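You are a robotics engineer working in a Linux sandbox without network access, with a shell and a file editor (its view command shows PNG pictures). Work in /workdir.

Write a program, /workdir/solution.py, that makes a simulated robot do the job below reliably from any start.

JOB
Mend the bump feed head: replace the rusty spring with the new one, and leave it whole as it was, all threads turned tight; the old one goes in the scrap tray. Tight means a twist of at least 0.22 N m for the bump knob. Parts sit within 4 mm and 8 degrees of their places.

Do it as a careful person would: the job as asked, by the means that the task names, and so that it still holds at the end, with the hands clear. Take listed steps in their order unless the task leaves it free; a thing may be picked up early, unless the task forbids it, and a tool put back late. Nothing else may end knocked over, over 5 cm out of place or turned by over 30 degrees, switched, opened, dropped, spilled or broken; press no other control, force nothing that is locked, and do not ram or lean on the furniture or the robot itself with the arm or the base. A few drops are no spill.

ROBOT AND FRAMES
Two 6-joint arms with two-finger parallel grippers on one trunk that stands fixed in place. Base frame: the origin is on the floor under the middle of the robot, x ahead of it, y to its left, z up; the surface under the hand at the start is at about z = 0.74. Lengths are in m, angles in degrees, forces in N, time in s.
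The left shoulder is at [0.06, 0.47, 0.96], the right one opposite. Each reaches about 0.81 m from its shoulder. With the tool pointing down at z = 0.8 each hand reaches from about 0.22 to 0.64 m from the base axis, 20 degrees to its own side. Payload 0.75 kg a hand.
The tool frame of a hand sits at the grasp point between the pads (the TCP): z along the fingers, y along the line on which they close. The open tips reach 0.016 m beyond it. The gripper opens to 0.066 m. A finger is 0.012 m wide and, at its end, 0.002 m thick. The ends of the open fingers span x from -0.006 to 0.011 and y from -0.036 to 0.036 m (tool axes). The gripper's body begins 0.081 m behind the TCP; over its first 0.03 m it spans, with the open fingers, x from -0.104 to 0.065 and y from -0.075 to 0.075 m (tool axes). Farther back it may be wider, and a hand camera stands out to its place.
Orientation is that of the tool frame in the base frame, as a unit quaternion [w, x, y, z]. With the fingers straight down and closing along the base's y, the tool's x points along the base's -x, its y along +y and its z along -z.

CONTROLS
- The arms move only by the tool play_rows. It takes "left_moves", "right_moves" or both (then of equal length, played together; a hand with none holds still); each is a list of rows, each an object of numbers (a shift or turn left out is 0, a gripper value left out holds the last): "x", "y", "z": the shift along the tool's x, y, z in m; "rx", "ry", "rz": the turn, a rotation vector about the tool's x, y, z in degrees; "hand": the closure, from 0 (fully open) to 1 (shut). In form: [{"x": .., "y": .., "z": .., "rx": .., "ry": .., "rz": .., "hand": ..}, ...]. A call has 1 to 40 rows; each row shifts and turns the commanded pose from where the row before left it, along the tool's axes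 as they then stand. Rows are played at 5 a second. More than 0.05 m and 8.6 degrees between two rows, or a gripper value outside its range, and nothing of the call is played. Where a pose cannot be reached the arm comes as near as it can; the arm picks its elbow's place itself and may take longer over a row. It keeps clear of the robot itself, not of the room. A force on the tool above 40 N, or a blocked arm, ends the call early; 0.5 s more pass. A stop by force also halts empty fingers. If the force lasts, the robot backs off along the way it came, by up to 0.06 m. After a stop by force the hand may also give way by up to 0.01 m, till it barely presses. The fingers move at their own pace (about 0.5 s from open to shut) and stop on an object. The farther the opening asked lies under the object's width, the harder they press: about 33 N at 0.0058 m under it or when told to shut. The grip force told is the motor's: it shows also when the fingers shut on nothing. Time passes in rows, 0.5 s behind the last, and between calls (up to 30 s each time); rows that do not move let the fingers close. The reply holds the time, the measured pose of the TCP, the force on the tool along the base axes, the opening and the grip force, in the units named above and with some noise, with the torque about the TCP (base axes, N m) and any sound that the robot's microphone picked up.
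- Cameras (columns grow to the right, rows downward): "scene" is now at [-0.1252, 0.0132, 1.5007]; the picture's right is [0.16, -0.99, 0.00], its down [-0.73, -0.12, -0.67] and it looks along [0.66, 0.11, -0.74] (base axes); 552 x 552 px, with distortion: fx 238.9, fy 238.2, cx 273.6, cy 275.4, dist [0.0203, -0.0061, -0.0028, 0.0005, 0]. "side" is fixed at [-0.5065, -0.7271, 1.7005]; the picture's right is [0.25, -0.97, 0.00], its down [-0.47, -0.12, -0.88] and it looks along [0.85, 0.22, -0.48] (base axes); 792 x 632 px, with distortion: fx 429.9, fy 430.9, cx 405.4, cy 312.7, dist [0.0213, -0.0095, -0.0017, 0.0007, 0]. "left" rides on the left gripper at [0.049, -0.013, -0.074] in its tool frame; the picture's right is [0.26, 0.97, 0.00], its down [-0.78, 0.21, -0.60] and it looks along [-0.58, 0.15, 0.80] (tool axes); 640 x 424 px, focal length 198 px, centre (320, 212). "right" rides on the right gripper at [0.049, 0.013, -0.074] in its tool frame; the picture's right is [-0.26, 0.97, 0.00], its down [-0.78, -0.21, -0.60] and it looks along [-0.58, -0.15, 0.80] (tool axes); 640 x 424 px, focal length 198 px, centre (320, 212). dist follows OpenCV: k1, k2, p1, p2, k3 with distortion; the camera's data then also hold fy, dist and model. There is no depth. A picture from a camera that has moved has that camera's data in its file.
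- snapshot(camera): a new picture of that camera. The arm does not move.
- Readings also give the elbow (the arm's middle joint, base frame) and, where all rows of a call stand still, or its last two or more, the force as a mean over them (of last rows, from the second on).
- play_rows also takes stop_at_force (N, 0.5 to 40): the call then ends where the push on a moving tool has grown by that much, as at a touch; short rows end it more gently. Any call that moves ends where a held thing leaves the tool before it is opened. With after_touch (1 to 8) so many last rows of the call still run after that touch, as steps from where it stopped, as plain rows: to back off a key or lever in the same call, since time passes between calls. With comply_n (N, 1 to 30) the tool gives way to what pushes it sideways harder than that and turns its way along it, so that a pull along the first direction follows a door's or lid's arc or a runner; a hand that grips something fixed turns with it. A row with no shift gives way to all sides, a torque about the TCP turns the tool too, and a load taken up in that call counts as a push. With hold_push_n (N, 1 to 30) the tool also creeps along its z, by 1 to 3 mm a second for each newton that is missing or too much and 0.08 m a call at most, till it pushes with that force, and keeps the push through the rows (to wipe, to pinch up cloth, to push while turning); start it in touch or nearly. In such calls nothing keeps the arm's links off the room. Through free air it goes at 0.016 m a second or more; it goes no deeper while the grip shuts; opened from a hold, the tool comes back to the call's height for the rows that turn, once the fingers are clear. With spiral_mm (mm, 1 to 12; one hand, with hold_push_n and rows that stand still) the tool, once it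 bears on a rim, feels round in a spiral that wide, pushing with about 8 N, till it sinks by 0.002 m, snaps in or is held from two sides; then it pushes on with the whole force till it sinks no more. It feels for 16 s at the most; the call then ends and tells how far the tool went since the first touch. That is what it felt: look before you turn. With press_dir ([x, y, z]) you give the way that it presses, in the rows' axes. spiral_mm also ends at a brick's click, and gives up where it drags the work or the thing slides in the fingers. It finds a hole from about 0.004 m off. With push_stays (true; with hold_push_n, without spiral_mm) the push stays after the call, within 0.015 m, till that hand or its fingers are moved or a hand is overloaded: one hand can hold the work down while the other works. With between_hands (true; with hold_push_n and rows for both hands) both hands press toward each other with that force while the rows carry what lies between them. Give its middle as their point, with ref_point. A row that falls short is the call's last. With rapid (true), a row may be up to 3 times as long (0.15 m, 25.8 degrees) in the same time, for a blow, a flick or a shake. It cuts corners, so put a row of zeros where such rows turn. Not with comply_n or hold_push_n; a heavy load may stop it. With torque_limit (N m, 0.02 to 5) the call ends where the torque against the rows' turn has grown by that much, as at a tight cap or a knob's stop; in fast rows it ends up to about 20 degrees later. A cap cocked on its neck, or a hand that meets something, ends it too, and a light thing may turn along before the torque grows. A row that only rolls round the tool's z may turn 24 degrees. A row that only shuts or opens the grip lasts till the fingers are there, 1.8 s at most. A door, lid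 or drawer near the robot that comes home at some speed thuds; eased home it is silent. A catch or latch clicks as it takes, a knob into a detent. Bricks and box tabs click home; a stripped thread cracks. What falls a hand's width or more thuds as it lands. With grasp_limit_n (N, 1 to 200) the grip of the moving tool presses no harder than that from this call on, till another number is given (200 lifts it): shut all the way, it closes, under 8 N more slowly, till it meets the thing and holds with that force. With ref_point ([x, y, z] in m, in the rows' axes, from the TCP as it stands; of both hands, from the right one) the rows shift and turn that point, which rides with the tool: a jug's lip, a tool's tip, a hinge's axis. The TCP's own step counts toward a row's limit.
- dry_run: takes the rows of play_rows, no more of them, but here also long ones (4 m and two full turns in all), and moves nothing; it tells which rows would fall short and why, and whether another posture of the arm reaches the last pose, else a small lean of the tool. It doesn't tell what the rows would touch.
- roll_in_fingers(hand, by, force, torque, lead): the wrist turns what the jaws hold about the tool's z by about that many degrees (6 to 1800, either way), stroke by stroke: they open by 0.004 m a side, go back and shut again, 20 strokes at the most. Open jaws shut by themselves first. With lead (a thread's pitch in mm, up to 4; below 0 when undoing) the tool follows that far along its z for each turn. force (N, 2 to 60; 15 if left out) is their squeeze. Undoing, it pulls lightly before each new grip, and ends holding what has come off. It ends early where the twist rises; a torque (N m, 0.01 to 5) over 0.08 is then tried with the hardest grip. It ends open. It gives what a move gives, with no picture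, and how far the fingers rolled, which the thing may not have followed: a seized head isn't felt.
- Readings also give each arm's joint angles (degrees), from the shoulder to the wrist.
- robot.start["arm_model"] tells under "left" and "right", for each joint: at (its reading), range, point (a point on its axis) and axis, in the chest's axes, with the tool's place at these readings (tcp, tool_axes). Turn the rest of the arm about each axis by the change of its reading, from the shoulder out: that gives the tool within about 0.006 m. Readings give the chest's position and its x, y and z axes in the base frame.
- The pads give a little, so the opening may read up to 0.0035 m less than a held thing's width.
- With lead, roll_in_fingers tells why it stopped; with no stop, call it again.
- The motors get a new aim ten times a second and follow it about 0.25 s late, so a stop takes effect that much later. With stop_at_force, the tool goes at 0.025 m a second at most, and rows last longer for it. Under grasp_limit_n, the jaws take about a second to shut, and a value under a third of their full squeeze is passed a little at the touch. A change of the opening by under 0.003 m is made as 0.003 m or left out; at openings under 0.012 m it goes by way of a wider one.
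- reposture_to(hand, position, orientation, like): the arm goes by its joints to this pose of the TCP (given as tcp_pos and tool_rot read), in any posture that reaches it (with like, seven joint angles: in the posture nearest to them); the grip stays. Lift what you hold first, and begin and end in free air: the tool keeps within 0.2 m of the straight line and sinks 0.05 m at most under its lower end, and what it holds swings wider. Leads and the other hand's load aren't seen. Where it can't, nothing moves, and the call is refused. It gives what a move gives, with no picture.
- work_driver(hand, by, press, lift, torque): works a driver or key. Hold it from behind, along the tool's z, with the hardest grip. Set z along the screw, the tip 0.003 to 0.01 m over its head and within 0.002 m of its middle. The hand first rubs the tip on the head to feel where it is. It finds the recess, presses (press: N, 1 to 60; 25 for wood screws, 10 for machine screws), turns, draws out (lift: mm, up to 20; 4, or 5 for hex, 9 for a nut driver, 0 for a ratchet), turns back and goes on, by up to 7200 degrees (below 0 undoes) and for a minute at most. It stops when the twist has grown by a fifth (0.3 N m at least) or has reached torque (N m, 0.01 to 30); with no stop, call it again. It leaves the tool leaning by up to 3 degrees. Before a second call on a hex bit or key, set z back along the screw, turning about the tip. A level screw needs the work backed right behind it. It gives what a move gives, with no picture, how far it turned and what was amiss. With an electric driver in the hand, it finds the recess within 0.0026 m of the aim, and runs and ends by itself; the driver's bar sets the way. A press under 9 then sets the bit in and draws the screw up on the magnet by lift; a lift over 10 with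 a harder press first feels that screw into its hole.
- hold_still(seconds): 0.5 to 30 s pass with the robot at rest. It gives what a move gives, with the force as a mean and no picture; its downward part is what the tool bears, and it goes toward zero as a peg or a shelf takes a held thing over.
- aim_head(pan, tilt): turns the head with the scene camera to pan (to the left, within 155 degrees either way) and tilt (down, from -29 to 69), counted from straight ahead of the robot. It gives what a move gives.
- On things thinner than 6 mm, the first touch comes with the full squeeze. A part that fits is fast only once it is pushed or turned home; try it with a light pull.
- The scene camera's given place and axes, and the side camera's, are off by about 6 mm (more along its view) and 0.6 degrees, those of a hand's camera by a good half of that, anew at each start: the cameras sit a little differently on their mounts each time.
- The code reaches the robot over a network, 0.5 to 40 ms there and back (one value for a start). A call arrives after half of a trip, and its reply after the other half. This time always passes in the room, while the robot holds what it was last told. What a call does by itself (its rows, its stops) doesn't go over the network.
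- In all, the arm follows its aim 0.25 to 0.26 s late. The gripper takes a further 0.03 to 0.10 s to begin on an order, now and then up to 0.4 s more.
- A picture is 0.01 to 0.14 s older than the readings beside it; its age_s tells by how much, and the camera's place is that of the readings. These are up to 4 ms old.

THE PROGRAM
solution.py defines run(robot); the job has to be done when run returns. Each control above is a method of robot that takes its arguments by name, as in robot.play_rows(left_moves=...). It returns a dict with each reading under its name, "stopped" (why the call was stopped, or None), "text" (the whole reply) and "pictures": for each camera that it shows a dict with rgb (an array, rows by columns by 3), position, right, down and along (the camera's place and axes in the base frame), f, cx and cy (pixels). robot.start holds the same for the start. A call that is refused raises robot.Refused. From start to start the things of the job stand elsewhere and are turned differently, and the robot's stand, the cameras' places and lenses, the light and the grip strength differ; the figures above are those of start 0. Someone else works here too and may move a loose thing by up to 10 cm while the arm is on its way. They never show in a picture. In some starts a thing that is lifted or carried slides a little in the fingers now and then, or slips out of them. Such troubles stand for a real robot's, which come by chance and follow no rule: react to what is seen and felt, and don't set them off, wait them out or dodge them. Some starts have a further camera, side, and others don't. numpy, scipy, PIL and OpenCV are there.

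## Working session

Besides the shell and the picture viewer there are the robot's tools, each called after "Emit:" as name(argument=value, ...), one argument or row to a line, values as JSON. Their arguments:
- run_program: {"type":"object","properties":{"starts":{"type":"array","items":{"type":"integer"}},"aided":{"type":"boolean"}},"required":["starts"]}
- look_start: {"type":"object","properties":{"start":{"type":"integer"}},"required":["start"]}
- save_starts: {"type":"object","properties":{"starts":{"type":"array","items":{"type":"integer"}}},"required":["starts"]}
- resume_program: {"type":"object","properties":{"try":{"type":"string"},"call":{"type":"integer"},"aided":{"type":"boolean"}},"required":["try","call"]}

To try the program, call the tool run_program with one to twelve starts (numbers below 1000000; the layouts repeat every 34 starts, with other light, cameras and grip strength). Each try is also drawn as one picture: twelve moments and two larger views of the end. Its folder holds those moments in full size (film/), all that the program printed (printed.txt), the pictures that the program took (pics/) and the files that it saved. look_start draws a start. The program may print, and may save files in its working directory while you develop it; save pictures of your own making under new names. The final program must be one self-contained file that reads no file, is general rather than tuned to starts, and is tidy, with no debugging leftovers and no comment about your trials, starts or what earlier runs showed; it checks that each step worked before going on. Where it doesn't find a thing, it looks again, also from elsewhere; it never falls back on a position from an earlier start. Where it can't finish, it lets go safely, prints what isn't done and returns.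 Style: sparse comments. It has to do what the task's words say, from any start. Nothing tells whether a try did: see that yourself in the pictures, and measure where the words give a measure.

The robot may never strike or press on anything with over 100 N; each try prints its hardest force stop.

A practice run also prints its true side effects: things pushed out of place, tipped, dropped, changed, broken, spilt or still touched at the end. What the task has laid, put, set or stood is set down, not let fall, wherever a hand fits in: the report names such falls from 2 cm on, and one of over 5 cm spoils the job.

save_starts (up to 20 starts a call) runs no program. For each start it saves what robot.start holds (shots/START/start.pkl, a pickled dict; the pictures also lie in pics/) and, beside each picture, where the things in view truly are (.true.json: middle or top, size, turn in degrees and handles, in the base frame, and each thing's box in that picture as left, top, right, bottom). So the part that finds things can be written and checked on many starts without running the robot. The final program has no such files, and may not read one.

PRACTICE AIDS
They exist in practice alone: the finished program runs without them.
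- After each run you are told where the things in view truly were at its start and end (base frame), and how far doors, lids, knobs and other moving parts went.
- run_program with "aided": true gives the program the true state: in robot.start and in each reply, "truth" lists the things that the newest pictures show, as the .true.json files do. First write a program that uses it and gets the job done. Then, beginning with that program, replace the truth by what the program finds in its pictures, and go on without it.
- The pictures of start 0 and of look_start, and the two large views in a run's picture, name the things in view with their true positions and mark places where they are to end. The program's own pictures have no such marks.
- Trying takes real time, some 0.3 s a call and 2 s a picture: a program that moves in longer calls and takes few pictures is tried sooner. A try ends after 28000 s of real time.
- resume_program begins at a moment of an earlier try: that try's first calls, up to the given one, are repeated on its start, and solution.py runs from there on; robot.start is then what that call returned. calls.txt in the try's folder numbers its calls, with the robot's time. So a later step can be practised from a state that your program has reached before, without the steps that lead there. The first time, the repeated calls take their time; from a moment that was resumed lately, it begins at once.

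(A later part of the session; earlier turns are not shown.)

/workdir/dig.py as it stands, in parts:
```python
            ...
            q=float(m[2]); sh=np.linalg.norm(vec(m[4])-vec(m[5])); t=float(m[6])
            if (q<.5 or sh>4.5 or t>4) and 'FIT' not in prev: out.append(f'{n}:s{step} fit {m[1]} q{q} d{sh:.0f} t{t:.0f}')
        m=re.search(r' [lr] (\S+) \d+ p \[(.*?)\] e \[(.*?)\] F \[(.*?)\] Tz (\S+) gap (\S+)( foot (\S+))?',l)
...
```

Emit:
run_program(
  starts=[65,77,78,79,80,81,82,83,84,85,86,87],
  aided=true,
)

```text
start 65: the program ran to its end; ended at 517 s after 389 calls; force stops 0; side effects: none; picture: runs/026_start65/film.png
truly, at the start (base frame, m): new spring middle [0.529, 0.285, 0.753], turned -131.0 degrees; head cover middle [0.47, 0.18, 0.812], turned -90.0 degrees; bump knob middle [0.47, 0.18, 0.841], turned -90.0 degrees; scrap tray top [0.49, -0.07, 0.744], turned -90.0 degrees; scrap tray middle [0.49, -0.07, 0.751], turned -90.0 degrees
truly, at the end (base frame, m): new spring middle [0.471, 0.18, 0.787], turned -143.0 degrees; head cover middle [0.47, 0.18, 0.812], turned -90.0 degrees; bump knob middle [0.47, 0.18, 0.841], turned 103.0 degrees; rusty spring middle [0.477, -0.067, 0.757], turned -129.0 degrees; scrap tray top [0.49, -0.07, 0.744], turned -90.0 degrees; hose coupler middle [0.32, 0.775, 0.765], turned -90.0 degrees
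[18 22s] head [456.6 174.5] left {'tray': ('[  25.4 -252.5]', 90), 'spring': ('[ 60.  105.9]', 0)}
[389 517s] DONE
[389 517s] real 585 cpu 30

start 77: the program ran to its end; ended at 523 s after 385 calls; force stops 0; side effects: none; picture: runs/026_start77/film.png
truly, at the start (base frame, m): new spring middle [0.31, 0.118, 0.753], turned -150.0 degrees; head cover middle [0.42, 0.08, 0.812], turned -90.0 degrees; bump knob middle [0.42, 0.08, 0.841], turned -90.0 degrees; scrap tray top [0.44, -0.17, 0.744], turned -90.0 degrees; scrap tray middle [0.44, -0.17, 0.751], turned -90.0 degrees; leaflet middle [0.67, 0.0, 0.873], turned -88.0 degrees
truly, at the end (base frame, m): new spring middle [0.42, 0.078, 0.787], turned -144.0 degrees; head cover middle [0.42, 0.08, 0.812], turned -90.0 degrees; bump knob middle [0.42, 0.08, 0.841], turned 122.0 degrees; rusty spring middle [0.442, -0.167, 0.757], turned -125.0 degrees; scrap tray top [0.44, -0.17, 0.744], turned -90.0 degrees; hose coupler middle [0.27, 0.675, 0.765], turned -90.0 degrees; scrap tray middle [0.44, -0.17, 0.751], turned -90.0 degrees; nozzle cap middle [0.345, 0.7, 0.748], turned -90.0 degrees
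[18 23s] head [429.2  63.9] left {'tray': ('[  14.8 -251.9]', 90), 'spring': ('[-109.4   39.4]', 0)}
[385 524s] DONE
[385 524s] real 591 cpu 30

start 78: the program ran to its end; ended at 518 s after 391 calls; force stops 0; side effects: none; picture: runs/026_start78/film.png
truly, at the start (base frame, m): new spring middle [0.3, 0.032, 0.753], turned 86.0 degrees; wound spool middle [0.37, 0.18, 0.805], turned -90.0 degrees; head cover middle [0.37, 0.18, 0.812], turned -90.0 degrees; bump knob middle [0.37, 0.18, 0.841], turned -90.0 degrees; scrap tray top [0.39, -0.07, 0.744], turned -90.0 degrees; scrap tray middle [0.39, -0.07, 0.751], turned -90.0 degrees; leaflet middle [0.609, 0.211, 0.873], turned -105.0 degrees
truly, at the end (base frame, m): new spring middle [0.371, 0.179, 0.787], turned 105.0 degrees; head cover middle [0.37, 0.18, 0.812], turned -91.0 degrees; bump knob middle [0.37, 0.18, 0.841], turned 116.0 degrees; rusty spring middle [0.392, -0.067, 0.757], turned -124.0 degrees; scrap tray top [0.39, -0.07, 0.744], turned -90.0 degrees; leaflet middle [0.609, 0.211, 0.873], turned -105.0 degrees; scrap tray middle [0.39, -0.07, 0.751], turned -90.0 degrees
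[18 23s] head [373.  177.7] left {'tray': ('[  23.  -251.7]', 90), 'spring': ('[ -71.5 -148.4]', 0)}
[391 518s] DONE
[391 518s] real 591 cpu 30

start 79: the program ran to its end; ended at 558 s after 425 calls; force stops 0; side effects: none; picture: runs/026_start79/film.png
truly, at the start (base frame, m): new spring middle [0.283, 0.009, 0.753], turned 71.0 degrees; head cover middle [0.37, 0.13, 0.812], turned -90.0 degrees; bump knob middle [0.37, 0.13, 0.841], turned -90.0 degrees; scrap tray top [0.39, -0.12, 0.744], turned -90.0 degrees; scrap tray middle [0.39, -0.12, 0.751], turned -90.0 degrees; leaflet middle [0.632, 0.191, 0.873], turned -78.0 degrees
truly, at the end (base frame, m): head cover middle [0.37, 0.13, 0.812], turned -89.0 degrees; bump knob middle [0.37, 0.13, 0.841], turned 120.0 degrees; rusty spring middle [0.391, -0.119, 0.757], turned -114.0 degrees; scrap tray top [0.39, -0.12, 0.744], turned -90.0 degrees; scrap tray middle [0.39, -0.12, 0.751], turned -90.0 degrees; hose coupler middle [0.22, 0.725, 0.765], turned -90.0 degrees; leaflet middle [0.632, 0.191, 0.873], turned -78.0 degrees; nozzle cap middle [0.295, 0.75, 0.748], turned -90.0 degrees
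[18 22s] head [355.1 137. ] left {'tray': ('[  30.9 -251. ]', 90), 'spring': ('[ -82.7 -124.1]', 0)}
[192 270s] MISHAP the spring is not where it was
[425 558s] DONE
[425 558s] real 635 cpu 32

start 80: the program ran to its end; ended at 534 s after 403 calls; force stops 0; side effects: none; picture: runs/026_start80/film.png
truly, at the start (base frame, m): new spring middle [0.386, -0.008, 0.753], turned 170.0 degrees; wound spool middle [0.37, 0.13, 0.805], turned -90.0 degrees; head cover middle [0.37, 0.13, 0.812], turned -90.0 degrees; bump knob middle [0.37, 0.13, 0.841], turned -90.0 degrees; scrap tray top [0.39, -0.12, 0.744], turned -90.0 degrees; scrap tray middle [0.39, -0.12, 0.751], turned -90.0 degrees; leaflet middle [0.591, 0.231, 0.873], turned -90.0 degrees
truly, at the end (base frame, m): head cover middle [0.37, 0.13, 0.812], turned -90.0 degrees; bump knob middle [0.37, 0.13, 0.841], turned 125.0 degrees; rusty spring middle [0.393, -0.115, 0.757], turned -120.0 degrees; scrap tray top [0.39, -0.12, 0.744], turned -90.0 degrees; leaflet middle [0.591, 0.231, 0.873], turned -90.0 degrees; scrap tray middle [0.39, -0.12, 0.751], turned -90.0 degrees
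[18 22s] head [353.8 140. ] left {'tray': ('[  34.2 -250. ]', 96), 'spring': ('[  23.5 -138. ]', 0)}
[403 534s] DONE
[403 534s] real 628 cpu 31

start 81: the program ran to its end; ended at 547 s after 397 calls; force stops 0; side effects: none; picture: runs/026_start81/film.png
truly, at the start (base frame, m): new spring middle [0.402, -0.008, 0.753], turned 157.0 degrees; head cover middle [0.37, 0.13, 0.812], turned -90.0 degrees; bump knob middle [0.37, 0.13, 0.841], turned -90.0 degrees; scrap tray top [0.39, -0.12, 0.744], turned -90.0 degrees; scrap tray middle [0.39, -0.12, 0.751], turned -90.0 degrees; leaflet middle [0.587, 0.225, 0.873], turned -86.0 degrees
truly, at the end (base frame, m): head cover middle [0.37, 0.13, 0.812], turned -85.0 degrees; bump knob middle [0.37, 0.13, 0.841], turned 117.0 degrees; rusty spring middle [0.391, -0.119, 0.757], turned -117.0 degrees; scrap tray top [0.39, -0.12, 0.744], turned -90.0 degrees; leaflet middle [0.587, 0.225, 0.873], turned -86.0 degrees; scrap tray middle [0.39, -0.12, 0.751], turned -90.0 degrees; hose coupler middle [0.22, 0.725, 0.765], turned -90.0 degrees; nozzle cap middle [0.295, 0.75, 0.748], turned -90.0 degrees
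[18 24s] head [363.3 137.9] left {'tray': ('[  22.7 -251.9]', 90), 'spring': ('[  32.1 -140.2]', 0)}
[397 547s] DONE
[397 547s] real 610 cpu 32

start 82: the program ran to its end; ended at 595 s after 454 calls; force stops 0; side effects: none; picture: runs/026_start82/film.png
truly, at the start (base frame, m): new spring middle [0.322, -0.182, 0.753], turned 151.0 degrees; head cover middle [0.42, 0.08, 0.812], turned -90.0 degrees; bump knob middle [0.42, 0.08, 0.841], turned -90.0 degrees; scrap tray top [0.44, -0.17, 0.744], turned -90.0 degrees; scrap tray middle [0.44, -0.17, 0.751], turned -90.0 degrees; leaflet middle [0.652, 0.026, 0.873], turned -90.0 degrees
truly, at the end (base frame, m): new spring middle [0.419, 0.078, 0.787], turned 179.0 degrees; head cover middle [0.42, 0.08, 0.812], turned -91.0 degrees; bump knob middle [0.42, 0.08, 0.841], turned 122.0 degrees; rusty spring middle [0.442, -0.17, 0.757], turned -126.0 degrees; scrap tray top [0.44, -0.17, 0.744], turned -90.0 degrees; hose coupler middle [0.27, 0.675, 0.765], turned -90.0 degrees; scrap tray middle [0.44, -0.17, 0.751], turned -90.0 degrees; nozzle cap middle [0.345, 0.7, 0.748], turned -90.0 degrees
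[22 36s] head [435.5  85.8] left {'tray': ('[   8.5 -253.8]', 90), 'spring': ('[-109.9 -262.1]', 0)}
[200 282s] MISHAP the spring is not where it was
[454 595s] DONE
[454 595s] real 652 cpu 33

start 83: the program ran to its end; ended at 541 s after 401 calls; force stops 0; side effects: none; picture: runs/026_start83/film.png
truly, at the start (base frame, m): new spring middle [0.359, -0.034, 0.753], turned -124.0 degrees; head cover middle [0.42, 0.08, 0.812], turned -90.0 degrees; bump knob middle [0.42, 0.08, 0.841], turned -90.0 degrees; scrap tray top [0.44, -0.17, 0.744], turned -90.0 degrees; scrap tray middle [0.44, -0.17, 0.751], turned -90.0 degrees; leaflet middle [0.654, 0.131, 0.873], turned -77.0 degrees
truly, at the end (base frame, m): head cover middle [0.42, 0.08, 0.812], turned -90.0 degrees; bump knob middle [0.42, 0.08, 0.841], turned 120.0 degrees; rusty spring middle [0.44, -0.169, 0.757], turned -129.0 degrees; scrap tray top [0.44, -0.17, 0.744], turned -90.0 degrees; hose coupler middle [0.27, 0.675, 0.765], turned -90.0 degrees; scrap tray middle [0.44, -0.17, 0.751], turned -90.0 degrees; nozzle cap middle [0.345, 0.7, 0.748], turned -90.0 degrees
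[18 23s] head [416.4  72.7] left {'tray': ('[  25.6 -250.7]', 90), 'spring': ('[ -60.7 -114.8]', 0)}
[401 541s] DONE
[401 541s] real 617 cpu 32

start 84: the program ran to its end; ended at 529 s after 398 calls; force stops 0; side effects: none; picture: runs/026_start84/film.png
truly, at the start (base frame, m): new spring middle [0.301, 0.101, 0.753], turned 154.0 degrees; head cover middle [0.42, 0.08, 0.812], turned -90.0 degrees; bump knob middle [0.42, 0.08, 0.841], turned -90.0 degrees; scrap tray top [0.419, -0.066, 0.744], turned -101.0 degrees; scrap tray middle [0.419, -0.066, 0.751], turned -101.0 degrees; leaflet middle [0.669, 0.054, 0.873], turned -74.0 degrees
truly, at the end (base frame, m): head cover middle [0.42, 0.08, 0.812], turned -90.0 degrees; bump knob middle [0.42, 0.08, 0.841], turned 89.0 degrees; rusty spring middle [0.424, -0.064, 0.757], turned -118.0 degrees; scrap tray top [0.419, -0.066, 0.744], turned -101.0 degrees; hose coupler middle [0.27, 0.675, 0.765], turned -90.0 degrees; nozzle cap middle [0.345, 0.7, 0.748], turned -90.0 degrees; scrap tray middle [0.419, -0.066, 0.751], turned -101.0 degrees
[18 23s] head [420.1  80.7] left {'tray': ('[   3.9 -146.7]', 78), 'spring': ('[-119.1   19. ]', 0)}
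[398 529s] DONE
[398 529s] real 590 cpu 31

start 85: the program ran to its end; ended at 546 s after 403 calls; force stops 0; side effects: none; picture: runs/026_start85/film.png
truly, at the start (base frame, m): new spring middle [0.412, -0.018, 0.753], turned 110.0 degrees; head cover middle [0.37, 0.13, 0.812], turned -90.0 degrees; bump knob middle [0.37, 0.13, 0.841], turned -90.0 degrees; scrap tray top [0.39, -0.12, 0.744], turned -90.0 degrees; scrap tray middle [0.39, -0.12, 0.751], turned -90.0 degrees; leaflet middle [0.606, 0.063, 0.873], turned -94.0 degrees
truly, at the end (base frame, m): new spring middle [0.371, 0.129, 0.787], turned 117.0 degrees; head cover middle [0.37, 0.13, 0.812], turned -91.0 degrees; bump knob middle [0.37, 0.13, 0.841], turned 103.0 degrees; rusty spring middle [0.391, -0.119, 0.757], turned -114.0 degrees; scrap tray top [0.39, -0.12, 0.744], turned -90.0 degrees; scrap tray middle [0.39, -0.12, 0.751], turned -90.0 degrees; hose coupler middle [0.22, 0.725, 0.765], turned -90.0 degrees; nozzle cap middle [0.295, 0.75, 0.748], turned -90.0 degrees
[18 23s] head [371.7 130.2] left {'tray': ('[   8.3 -252.2]', 90), 'spring': ('[  35.5 -151.6]', 0)}
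[403 546s] DONE
[403 546s] real 609 cpu 32

start 86: the program ran to its end; ended at 526 s after 397 calls; force stops 0; side effects: none; picture: runs/026_start86/film.png
truly, at the start (base frame, m): new spring middle [0.445, -0.09, 0.753], turned 104.0 degrees; head cover middle [0.47, 0.23, 0.812], turned -90.0 degrees; bump knob middle [0.47, 0.23, 0.841], turned -90.0 degrees; scrap tray top [0.463, 0.117, 0.744], turned -180.0 degrees; scrap tray middle [0.463, 0.117, 0.751], turned -180.0 degrees; leaflet middle [0.674, 0.116, 0.873], turned -93.0 degrees
truly, at the end (base frame, m): new spring middle [0.469, 0.23, 0.787], turned 147.0 degrees; head cover middle [0.47, 0.23, 0.812], turned -88.0 degrees; bump knob middle [0.47, 0.23, 0.841], turned 118.0 degrees; rusty spring middle [0.465, 0.115, 0.757], turned -101.0 degrees; scrap tray top [0.463, 0.117, 0.744], turned -180.0 degrees; scrap tray middle [0.463, 0.117, 0.751], turned -180.0 degrees
[21 29s] head [454.8 215. ] left {'tray': ('[  -6.8 -111. ]', 0), 'spring': ('[ -25.  -316.8]', 0)}
[397 526s] DONE
[397 526s] real 596 cpu 29

start 87: the program ran to its end; ended at 517 s after 385 calls; force stops 0; side effects: none; picture: runs/026_start87/film.png
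truly, at the start (base frame, m): new spring middle [0.376, 0.025, 0.753], turned -117.0 degrees; head cover middle [0.42, 0.13, 0.812], turned -90.0 degrees; bump knob middle [0.42, 0.13, 0.841], turned -90.0 degrees; scrap tray top [0.44, -0.12, 0.744], turned -90.0 degrees; scrap tray middle [0.44, -0.12, 0.751], turned -90.0 degrees; leaflet middle [0.687, 0.101, 0.873], turned -96.0 degrees
truly, at the end (base frame, m): new spring middle [0.42, 0.128, 0.787], turned -106.0 degrees; head cover middle [0.42, 0.13, 0.812], turned -91.0 degrees; bump knob middle [0.42, 0.13, 0.841], turned 91.0 degrees; rusty spring middle [0.44, -0.121, 0.757], turned -86.0 degrees; scrap tray top [0.44, -0.12, 0.744], turned -90.0 degrees; hose coupler middle [0.27, 0.725, 0.765], turned -90.0 degrees; scrap tray middle [0.44, -0.12, 0.751], turned -90.0 degrees; nozzle cap middle [0.345, 0.75, 0.748], turned -90.0 degrees
[22 27s] head [449.  110.1] left {'tray': ('[  11.  -252.1]', 90), 'spring': ('[ -48.9 -103.4]', 0)}
[385 517s] DONE
[385 517s] real 581 cpu 29
```

```bash
cd /workdir; mkdir -p bak/026 && cp dev/*.py bak/026; sed -i 's/(q<.5 or sh>4.5 or t>4)/(q<.33 or sh>6 or t>5)/' dig.py; python3 dig.py 026 | cut -c1-600; python3 t18.py 026;  awk '$1>=188 && $1<=202' runs/026_start79/log.txt | grep -v "FIT spring 0.[01]" | cut -c1-180; awk '$1>=196 && $1<=206' runs/026_start82/log.txt | grep -v "FIT spring 0.[01]" | cut -c1-180
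```

```text
65 | 18:s0 fit spring q0.0 d0 t0; snap@17 | Tz 0.53
77 | snap@18 | Tz 0.29 0.46 0.62
78 | snap@28 | Tz 0.27 0.35 0.52 0.63
79 | 191:MOVED new spring 51; 192:s7 fit spring q0.12 d5 t0; 192:MISHAP the spring is not where it was; 286:s9 retry; snap@32 | Tz 0.34 0.55
80 | snap@17 | Tz 0.12 0.5 0.75
81 | snap@22 | Tz 0.85
82 | 20:s0 fit spring q0.17 d7 t0; 22:s0 fit spring q0.23 d15 t0; 199:MOVED new spring 52; 200:s7 fit spring q0.32 d10 t0; 200:MISHAP the spring is not where it was; 221:s7 fit spring q0.59 d7 t1; 315:s9 retry; snap@23 | Tz 0.17 0.58
83 | 204:s7 fit spring q0.64 d7 t0; snap@25 | Tz 0.17 0.68
84 | snap@22 | Tz 0.59
85 | 267:MOVED wound spool 86; 267:s9 fit spool q0.88 d7 t1; snap@19 | Tz 0.53
86 | snap@24 | Tz 0.22 0.65
87 | 114:TILT thrust ring 24 z72; 124:s4 fit ring q0.26 d2 t2; 132:s4 fit ring q0.48 d1 t12; 134:s4 fit ring q0.3 d1 t0; snap@21 | Tz 0.6
026_start87 66:go.spin bump knob 19->24 tilt 1
 188   262  LOOK r False 0.95 19 [ 2.3  0.3 -0.1 -0.2 -0.3 -0.2]
 188   262  CAND old spring [('[  26.9 -249. ]', 0, 0.71), ('[  70.9 -255. ]', 0, 0.19), ('[  70.9 -291. ]', 0, 0.17), ('[  68.9 -213. ]', 0, 0.15)]
 188   262  FIT old spring 0.7 119 from [  26.9 -249.     0. ] to [  26.4 -248.8   -0. ] tilt 0.1
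 188   262  FIT old spring 0.15 118 from [  70.9 -255.     0. ] to [  60.9 -257.    -0.6] tilt 0.1
 188   262  FIT old spring 0.23 117 from [  70.9 -291.     0. ] to [  62.1 -297.6   -0.4] tilt 0.1
 188   262  FIT old spring 0.19 118 from [  68.9 -213.     0. ] to [  58.8 -206.6   -0.2] tilt 0.1
 188   262  FIT old spring 0.71 119 from [  26.9 -250.1    3.8] to [  25.7 -249.3    3.5] tilt 0.0
 189   262  LOOK r False 0.95 19 [ 2.3  0.3 -0.1 -0.2 -0.3 -0.2]
 189   262  CAND tray [('[  24.9 -249. ]', 90, 0.98)]
 189   262 ===== 7 putting the spring in
 190   266    r park.go 10 p [ -75.9 -537.6  270.2] e [-0.8 -1.1  0.2] F [6 2 2] Tz 0.0 gap 42.0   
 191   270       TRUTH new spring [0.264, -0.038, 0.753] yaw 71.0 tilt 0 [0.74, 0.766]
 191   270    l travel.go 18 p [ -74.6 -122.1   69.8] e [ 7.7  3.  -2.1] F [ 1 -1  2] Tz 0.07 gap 41.8   
 192   270  LOOK l True 0.7 207 [ 0.2 -0.5  0.2  0.3  0.1 -0.2]
 192   270  CAND spring [('[-207.1 -149. ]', 0, 0.23)]
 192   270 # MISHAP the spring is not where it was
 193   271    l release.set_gap 2 p [ -74.8 -122.1   70. ] e [-0.4  0.5  0. ] F [-4  7  0] Tz 0.01 gap 59.8   
 194   273    l empty_hands.release 5 p [ -74.9 -123.   112.3] e [-0.2 -0.8 -2.7] F [-1  0 -5] Tz 0.01 gap 59.8   
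 195   275    l travel.go 7 p [ -93.8 -104.2  257.1] e [-1.3 -0.7 -2.9] F [ 0  0 -4] Tz 0.08 gap 59.8   
 196   275  LOOK l True 0.86 519 [ 1.   1.  -0.5  0.2  0.2  0.1]
 196   275  CAND spring [('[ -99.1 -169. ]', 0, 0.71), ('[-219.1  -85. ]', 0, 0.21), ('[-219.1 -183. ]', 0, 0.15)]
 196   275  FIT spring 0.53 119 from [ -99.1 -169.     0. ] to [-101.4 -171.9    0. ] tilt 0.1
 197   278    l travel.go 10 p [ -98.3 -172.6   74.3] e [2.8 0.2 2.3] F [ 0 -1  2] Tz 0.01 gap 59.8   
 198   278  LOOK l True 0.62 76 [-0.4 -0.4  0.1 -0.  -0.1 -0. ]
 198   278  CAND spring [('[ -99.1 -171. ]', 0, 0.61), ('[-203.1 -199. ]', 0, 0.37)]
 198   278  FIT spring 0.71 118 from [ -99.1 -171.     0. ] to [ -99.7 -171.    -0.1] tilt 0.5
 198   278  FIT spring 0.7 118 from [-101.4 -171.9    0. ] to [ -99.8 -171.     0. ] tilt 0.4
 199   279    l take.set_gap 2 p [ -99.4 -172.7   74.7] e [-0.5  0.6  0.1] F [-1  2  0] Tz 0.04 gap 41.8   
 200   280    l fetch.take 4 p [ -98.5 -172.2   50.6] e [ 0.9 -0.3 -0.4] F [-1  0  3] Tz -0.01 gap 41.8   
 201   280  LOOK l False 0.87 42 [-0.2 -0.4 -0.2 -0.1  0.   0. ]
 201   280  CAND spring [('[ -97.1 -173. ]', 0, 0.67)]
 201   280  FIT spring 0.71 117 from [ -97.1 -173.     0. ] to [-100.  -171.     0.4] tilt 0.4
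 201   280  FIT spring 0.7 117 from [ -99.7 -171.    -0.1] to [-100.  -171.     0.5] tilt 0.4
 202   282    l take.grasp 4 p [ -99.4 -169.8   26.6] e [ 0.2  2.1 -0.9] F [0 2 2] Tz -0.1 gap 41.8   
 196   278    r travel.go 7 p [  -3.3 -259.7  199.4] e [-0.1  1.  -0.6] F [-1  1 -5] Tz 0.04 gap 41.8   
 197   278  LOOK r False 0.0 0 [0. 0. 0. 0. 0. 0.]
 197   278  CAND old spring [('[  14.5 -251.8]', 0, 0.74)]
 197   278  FIT old spring 0.7 119 from [  14.5 -251.8    0. ] to [  13.3 -251.7   -0. ] tilt 0.1
 197   278  FIT old spring 0.7 119 from [  11.6 -250.5    3. ] to [  12.6 -252.     2.9] tilt 0.1
 198   278  LOOK r False 0.0 0 [0. 0. 0. 0. 0. 0.]
 198   278  CAND tray [('[  10.5 -249.8]', 90, 0.94)]
 198   278 ===== 7 putting the spring in
 199   282       TRUTH new spring [0.325, -0.13, 0.753] yaw 154.0 tilt 0 [0.74, 0.766]
 199   282    r travel.go 9 p [-108.4 -262.9   72.5] e [ 0.8 -1.6  1.2] F [1 1 3] Tz 0.01 gap 41.8   
 200   282       TRUTH new spring [0.325, -0.125, 0.753] yaw 155.0 tilt 0 [0.74, 0.766]
 200   282  LOOK r True 0.75 155 [-3.3 -1.7  0.9 -0.  -0.5 -0.1]
 200   282  CAND spring [('[ -97.5 -209.8]', 0, 0.32)]
 200   282  FIT spring 0.32 22 from [ -97.5 -209.8    0. ] to [-106.3 -204.1   -0. ] tilt 0.1
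 200   282 # MISHAP the spring is not where it was
 201   284       TRUTH new spring [0.325, -0.123, 0.753] yaw 155.0 tilt 0 [0.74, 0.766]
 201   284    r release.set_gap 2 p [-111.4 -265.2   73.2] e [ 0.2 -0.8 -0.2] F [ 2  0 -2] Tz 0.13 gap 59.6   
 202   285    r empty_hands.release 5 p [-111.5 -264.5  117.4] e [-0.1  0.7 -0.8] F [ 1 -1 -4] Tz 0.07 gap 59.6   
 203   287    r travel.go 6 p [-126.1 -279.   260.3] e [-0.8 -0.2  0.3] F [-1  1 -5] Tz -0.08 gap 59.6   
 204   287  LOOK r True 0.75 355 [-1.4  1.   2.3 -0.   0.2  0.1]
 204   287  CAND spring [('[-103.5 -197.8]', 0, 0.77), ('[-295.5 -213.8]', 0, 0.22)]
 204   287  FIT spring 0.6 118 from [-103.5 -197.8    0. ] to [-104.5 -198.    -0.1] tilt 0.2
 205   290    r travel.go 9 p [-100.9 -197.7   72.5] e [ 3.  -0.5  0.5] F [1 2 3] Tz -0.04 gap 59.6   
 206   290  LOOK r True 0.8 418 [ 0.2 -0.5  0.  -0.   0.1  0.1]
 206   290  CAND spring [('[-103.5 -195.8]', 0, 0.58)]
 206   290  FIT spring 0.66 117 from [-103.5 -195.8    0. ] to [-105.6 -199.5    1. ] tilt 0.2
 206   290  FIT spring 0.65 117 from [-104.5 -198.    -0.1] to [-105.6 -199.5    1.1] tilt 0.2
```

```bash
cd /workdir && for a in "79 276 287" "82 305 316"; do set -- $a; awk -v a=$2 -v b=$3 '$1>=a && $1<=b' runs/026_start$1/log.txt | grep -v "FIT\|CAND" | cut -c1-150; echo; done; awk '$1>=124 && $1<=141' runs/026_start87/log.txt | grep -v "CAND\|FIT ring 0.[012]" | cut -c1-150
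```

```text
 276   358       TRUTH wound spool [0.37, 0.129, 0.85] yaw -90.0 tilt 0 [0.825, 0.875]
 276   358    l bears.step 1 p [  0.8  -1.5 129.1] e [0.8 0.2 1. ] F [1 0 2] Tz -0.08 gap 37.2 foot 84.9  
 277   358  LOOK l True 0.66 187 [ 0.4 -0.4 -0.1  0.  -0.  -0. ]
 278   360       TRUTH wound spool [0.369, 0.13, 0.844] yaw -90.0 tilt 0 [0.819, 0.869]
 278   360    l bears.step 2 p [ -0.2  -0.7 123.2] e [-0.3  0.9 -0. ] F [ 0 -1  3] Tz 0.06 gap 37.2 foot 79.0  
 279   360       TRUTH wound spool [0.371, 0.13, 0.842] yaw -90.0 tilt 0 [0.817, 0.867]
 279   360    l bears.step 1 p [  1.5  -0.2 121.1] e [0.7 1.6 0.9] F [ 1 -1  3] Tz -0.02 gap 37.2 foot 76.9  
 280   361       TRUTH wound spool [0.369, 0.131, 0.837] yaw -90.0 tilt 0 [0.812, 0.862]
 280   361    l bears.step 1 p [ -0.1  -0.2 116.4] e [-0.4  2.2 -1.3] F [-3  5  2] Tz -0.12 gap 37.2 foot 72.2  
 281   362       TRUTH wound spool [0.37, 0.13, 0.836] yaw -90.0 tilt 0 [0.811, 0.861]
 281   362    l bears.step 1 p [  0.6  -1.1 115.1] e [-0.3  1.8 -0.1] F [-1  0  3] Tz -0.07 gap 37.2 foot 70.9  
 282   362       TRUTH wound spool [0.37, 0.129, 0.833] yaw -90.0 tilt 0 [0.808, 0.858]
 282   362    l bears.step 1 p [  1.   -1.5 112.5] e [ 0.1  1.4 -0.3] F [0 0 2] Tz -0.07 gap 37.2 foot 68.3  
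 283   364       TRUTH wound spool [0.37, 0.129, 0.826] yaw -90.0 tilt 0 [0.801, 0.851]
 283   364    l bears.step 3 p [  1.   -1.4 105.6] e [0.2 1.6 0.9] F [ 0 -1  3] Tz -0.09 gap 37.2 foot 61.4  
 284   365       TRUTH wound spool [0.371, 0.129, 0.82] yaw -90.0 tilt 0 [0.795, 0.845]
 284   365    l bears.step 3 p [ 1.6 -1.7 99.2] e [0.7 1.3 2.5] F [0 0 7] Tz -0.07 gap 37.2 foot 55.0  
 285   366    l bears.step 3 p [ 1.8 -1.5 98.7] e [ 0.9  1.4 10. ] F [-4  4 18] Tz -0.05 gap 37.2 foot 54.5  
 286   367       TRUTH wound spool [0.37, 0.13, 0.826] yaw -91.0 tilt 1 [0.8, 0.852]
 286   367    l lift_out.step 3 p [  1.1  -0.4 104.9] e [-0.2  0.8  0.2] F [ 0  0 -5] Tz -0.04 gap 37.2 foot 60.7  
 287   368       TRUTH wound spool [0.37, 0.13, 0.835] yaw -91.0 tilt 1 [0.809, 0.861]
 287   368    l lift_out.step 3 p [  1.4  -0.7 114.2] e [ 0.3  0.8 -0.2] F [ 1 -1 -5] Tz -0.03 gap 37.2 foot 70.0  

 305   396  LOOK l True 0.58 194 [ 0.2  0.  -0.   0.  -0.   0. ]
 306   397       TRUTH wound spool [0.421, 0.08, 0.844] yaw -91.0 tilt 0 [0.819, 0.868]
 306   397    l bears.step 2 p [  0.2  -0.6 122.9] e [-1.3 -0.2 -1.2] F [ 0 -2  4] Tz 0.08 gap 37.2 foot 78.7  
 307   397       TRUTH wound spool [0.42, 0.08, 0.841] yaw -91.0 tilt 0 [0.816, 0.866]
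 307   397    l bears.step 1 p [  0.   -0.3 120.6] e [-1.4  0.1 -0.8] F [ 0 -2  2] Tz 0.06 gap 37.2 foot 76.4  
 308   398       TRUTH wound spool [0.421, 0.081, 0.839] yaw -91.0 tilt 0 [0.814, 0.864]
 308   398    l bears.step 1 p [  0.2   0.2 118. ] e [-1.5  0.8 -0.9] F [ 1 -3  3] Tz 0.04 gap 37.2 foot 73.8  
 309   399       TRUTH wound spool [0.421, 0.08, 0.836] yaw -91.0 tilt 0 [0.811, 0.861]
 309   399    l bears.step 1 p [  0.4  -0.6 115.2] e [-1.5  0.6 -1.2] F [-1  0  1] Tz -0.03 gap 37.2 foot 71.1  
 310   400       TRUTH wound spool [0.421, 0.08, 0.834] yaw -91.0 tilt 0 [0.809, 0.859]
 310   400    l bears.step 1 p [  0.8  -1.1 113.4] e [-1.1  0.1 -0.5] F [-1  0  2] Tz -0.04 gap 37.2 foot 69.2  
 311   400       TRUTH wound spool [0.422, 0.079, 0.831] yaw -91.0 tilt 1 [0.806, 0.856]
 311   400    l bears.step 1 p [  1.1  -1.2 110.6] e [-0.8 -0.  -0.8] F [ 1 -1  3] Tz -0.06 gap 37.2 foot 66.4  
 312   402       TRUTH wound spool [0.422, 0.079, 0.824] yaw -91.0 tilt 0 [0.799, 0.849]
 312   402    l bears.step 3 p [  1.3  -1.5 102.9] e [-0.6 -0.3 -0.4] F [ 0 -1  2] Tz -0.07 gap 37.2 foot 58.8  
 313   403       TRUTH wound spool [0.421, 0.079, 0.821] yaw -91.0 tilt 0 [0.795, 0.846]
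 313   403    l bears.step 3 p [ 0.9 -1.5 99.8] e [-1.  -0.3  4.4] F [-1  0  8] Tz 0.06 gap 37.2 foot 55.7  
 314   404    l bears.step 3 p [ 1.  -1.4 99.5] e [-0.9 -0.2 12.1] F [-4  1 17] Tz 0.09 gap 37.2 foot 55.4  
 315   405       TRUTH wound spool [0.422, 0.079, 0.826] yaw -91.0 tilt 1 [0.801, 0.852]
 315   405    l lift_out.step 3 p [  1.7  -1.9 105.1] e [ 0.9 -0.8 -0.4] F [ 3 -4 -5] Tz -0.05 gap 37.2 foot 60.9  
 316   406       TRUTH wound spool [0.421, 0.08, 0.836] yaw -91.0 tilt 1 [0.81, 0.861]
 316   406    l lift_out.step 3 p [  1.   -1.1 115.1] e [ 0.8 -0.6  0. ] F [ 2 -3 -5] Tz -0.06 gap 37.2 foot 70.9  

 124   182  LOOK l True 0.71 444 [ 0.2  0.1 -0.2  0.   0.1 -0. ]
 124   182  FIT ring 0.8 108 from [ 0.  0. 84.] to [-1.   1.7 84.2] tilt 11.6
 124   182  FIT ring 0.8 110 from [ 0.  0. 90.] to [-1.1  1.8 84.5] tilt 11.3
 125   183    l draw.set_gap 2 p [  0.8   0.5 138.3] e [-0.2  1.   0.8] F [-4  5  0] Tz -0.03 gap 48.5   
 126   184    l take_off.draw 3 p [ -0.4   1.7 120.2] e [0.8 0.4 1. ] F [ 1 -1  4] Tz -0.1 gap 48.5   
 127   185    l draw.grasp 4 p [ -1.1   0.5 101.7] e [ 0.1 -0.7  0.5] F [ 1 -1  2] Tz -0.08 gap 48.5   
 128   187    l close_on.set_gap 2 p [ -1.1   1.7 100.9] e [ 0.   1.2 -0.8] F [-2  2  0] Tz 0.01 gap 28.5   
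 129   188       TRUTH thrust ring [0.42, 0.131, 0.829] yaw -91.0 tilt 22 [0.817, 0.841]
 129   188    l lift_out.step 2 p [ -0.2   2.2 105.1] e [-1.3  1.6 -1.8] F [-7  6 -2] Tz -0.06 gap 28.5 foot 88.5  
 130   189       TRUTH thrust ring [0.423, 0.129, 0.838] yaw -91.0 tilt 22 [0.826, 0.85]
 130   189    l lift_out.step 3 p [  2.2  -0.4 114.4] e [-0.6  0.4 -2.1] F [-2  1 -5] Tz 0.06 gap 28.5 foot 97.7  
 131   191       TRUTH thrust ring [0.424, 0.127, 0.854] yaw -91.0 tilt 23 [0.842, 0.866]
 131   191    l lift_out.step 5 p [  3.8  -2.  129.7] e [ 0.5 -1.  -2.1] F [ 0 -1 -5] Tz 0.05 gap 28.5 foot 113.1  
 132   191  LOOK l True 0.65 351 [-0.   0.1 -0.6  0.   0.1 -0. ]
 132   191  FIT ring 0.48 73 from [  4.1  -2.7 112.8] to [  3.2  -2.2 112.2] tilt 11.6
 132   191  FIT ring 0.48 75 from [  4.1  -2.7 112.8] to [  4.4  -2.8 110.9] tilt 15.7
 132   191  FIT ring 0.46 74 from [  4.1  -2.7 108.8] to [  4.4  -2.4 110.6] tilt 12.6
 132   191  FIT ring 0.41 76 from [  4.1  -2.7 104.8] to [  5.3  -2.5 108.9] tilt 12.6
 133   194       TRUTH thrust ring [0.265, 0.275, 0.762] yaw -85.0 tilt 17 [0.753, 0.77]
 133   194    l travel.go 14 p [-145.5  154.3   38.3] e [-0.7  1.5 -0.4] F [ 1 -1  3] Tz 0.04 gap 28.5 foot 21.6  
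 134   194  LOOK l True 0.62 94 [-0.   0.4  0.3 -0.1 -0.2  0.1]
 134   194  FIT ring 0.3 74 from [-149.5  154.9   21.9] to [-148.6  155.    22.6] tilt 0.4
 134   194  FIT ring 0.49 68 from [-149.5  154.9   21.9] to [-147.4  154.5   21.9] tilt 8.9
 134   194  FIT ring 0.33 75 from [-149.5  154.9   17.9] to [-147.8  154.7   20.9] tilt 2.3
 134   194  FIT ring 0.39 80 from [-149.5  154.9   13.9] to [-147.4  154.6   15.6] tilt 1.9
 134   194  FIT ring 0.39 83 from [-149.5  154.9    9.9] to [-146.9  154.6   13.9] tilt 2.3
 135   196       TRUTH thrust ring [0.265, 0.276, 0.753] yaw -84.0 tilt 17 [0.744, 0.762]
 135   196    l bears.step 3 p [-146.3  155.    30.4] e [-1.6  1.9 -1.1] F [-1  1  4] Tz 0.06 gap 28.5 foot 13.7  
 136   197       TRUTH thrust ring [0.265, 0.275, 0.748] yaw -83.0 tilt 13 [0.739, 0.756]
 136   197    l bears.step 3 p [-145.6  154.4   24.8] e [-0.8  1.2  1.3] F [ 0  2 10] Tz -0.02 gap 28.1 foot 8.0  
 137   198       TRUTH thrust ring [0.266, 0.274, 0.746] yaw -82.0 tilt 6 [0.74, 0.752]
 137   198    l bears.step 2 p [-145.4  153.4   21.7] e [-0.7  0.2  3.2] F [-3  1 15] Tz -0.04 gap 28.1 foot 4.9  
 138   199       TRUTH thrust ring [0.265, 0.273, 0.744] yaw -82.0 tilt 0 [0.74, 0.749]
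 138   199    l release.set_gap 2 p [-144.7  152.6   20.8] e [ 0.7 -0.7 -0.4] F [ 1  0 -2] Tz 0.02 gap 48.1   
 139   200    l set_down.release 5 p [-143.3  151.3   66.7] e [ 1.4 -1.3  0.9] F [ 0  1 -6] Tz -0.02 gap 48.1   
 140   200  LOOK l True 0.79 303 [-0.3 -0.2  1.1  0.1 -0.   0. ]
 140   200  FIT ring 0.75 110 from [-147.   151.9    0. ] to [-148.6  151.8    1.8] tilt 0.3
 140   200  FIT ring 0.75 110 from [-147.6  153.8    0. ] to [-148.6  151.8    1.8] tilt 0.3
 140   200 ===== 5 taking the old spring out
 141   203    l travel.go 11 p [  0.3  -1.  134.3] e [-0.4 -0.3 -1.1] F [-8  8  1] Tz -0.06 gap 48.1   
```

```bash
cd /workdir; ls; cat final.sh; wc -l dev/*.py
```

```text
G1.json
G2.json
__pycache__
bak
build.sh
dev
dig.py
ed.py
final.sh
fing.pkl
geo.py
geo0.py
lib.py
mk.py
mock.py
mock_events.py
mont.py
old
ortho.py
pics
runs
shots
solution.py
start0
summ.py
t1.py
t10.py
t11.py
t12.py
t13.py
t14.py
t15.py
t16.py
t17.py
t18.py
t19.py
t2.py
t20.py
t21.py
t22.py
t23.py
t3.py
t4.py
t5.py
t6.py
t7.py
t8.py
t9.py
v
vis0.py
zoom.py
#!/bin/bash
cd /workdir; cat dev/a_geom.py dev/b_vision.py dev/c_arm.py dev/d_table.py dev/e_job.py dev/f_run.py > solution.py; python3 -m py_compile solution.py
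   92 dev/a_geom.py
  218 dev/b_vision.py
  281 dev/c_arm.py
  179 dev/d_table.py
   86 dev/dbg.py
  661 dev/e_job.py
   20 dev/f_run.py
   23 dev/main.py
   38 dev/x_body.py
   15 dev/x_body2.py
 1613 total
```

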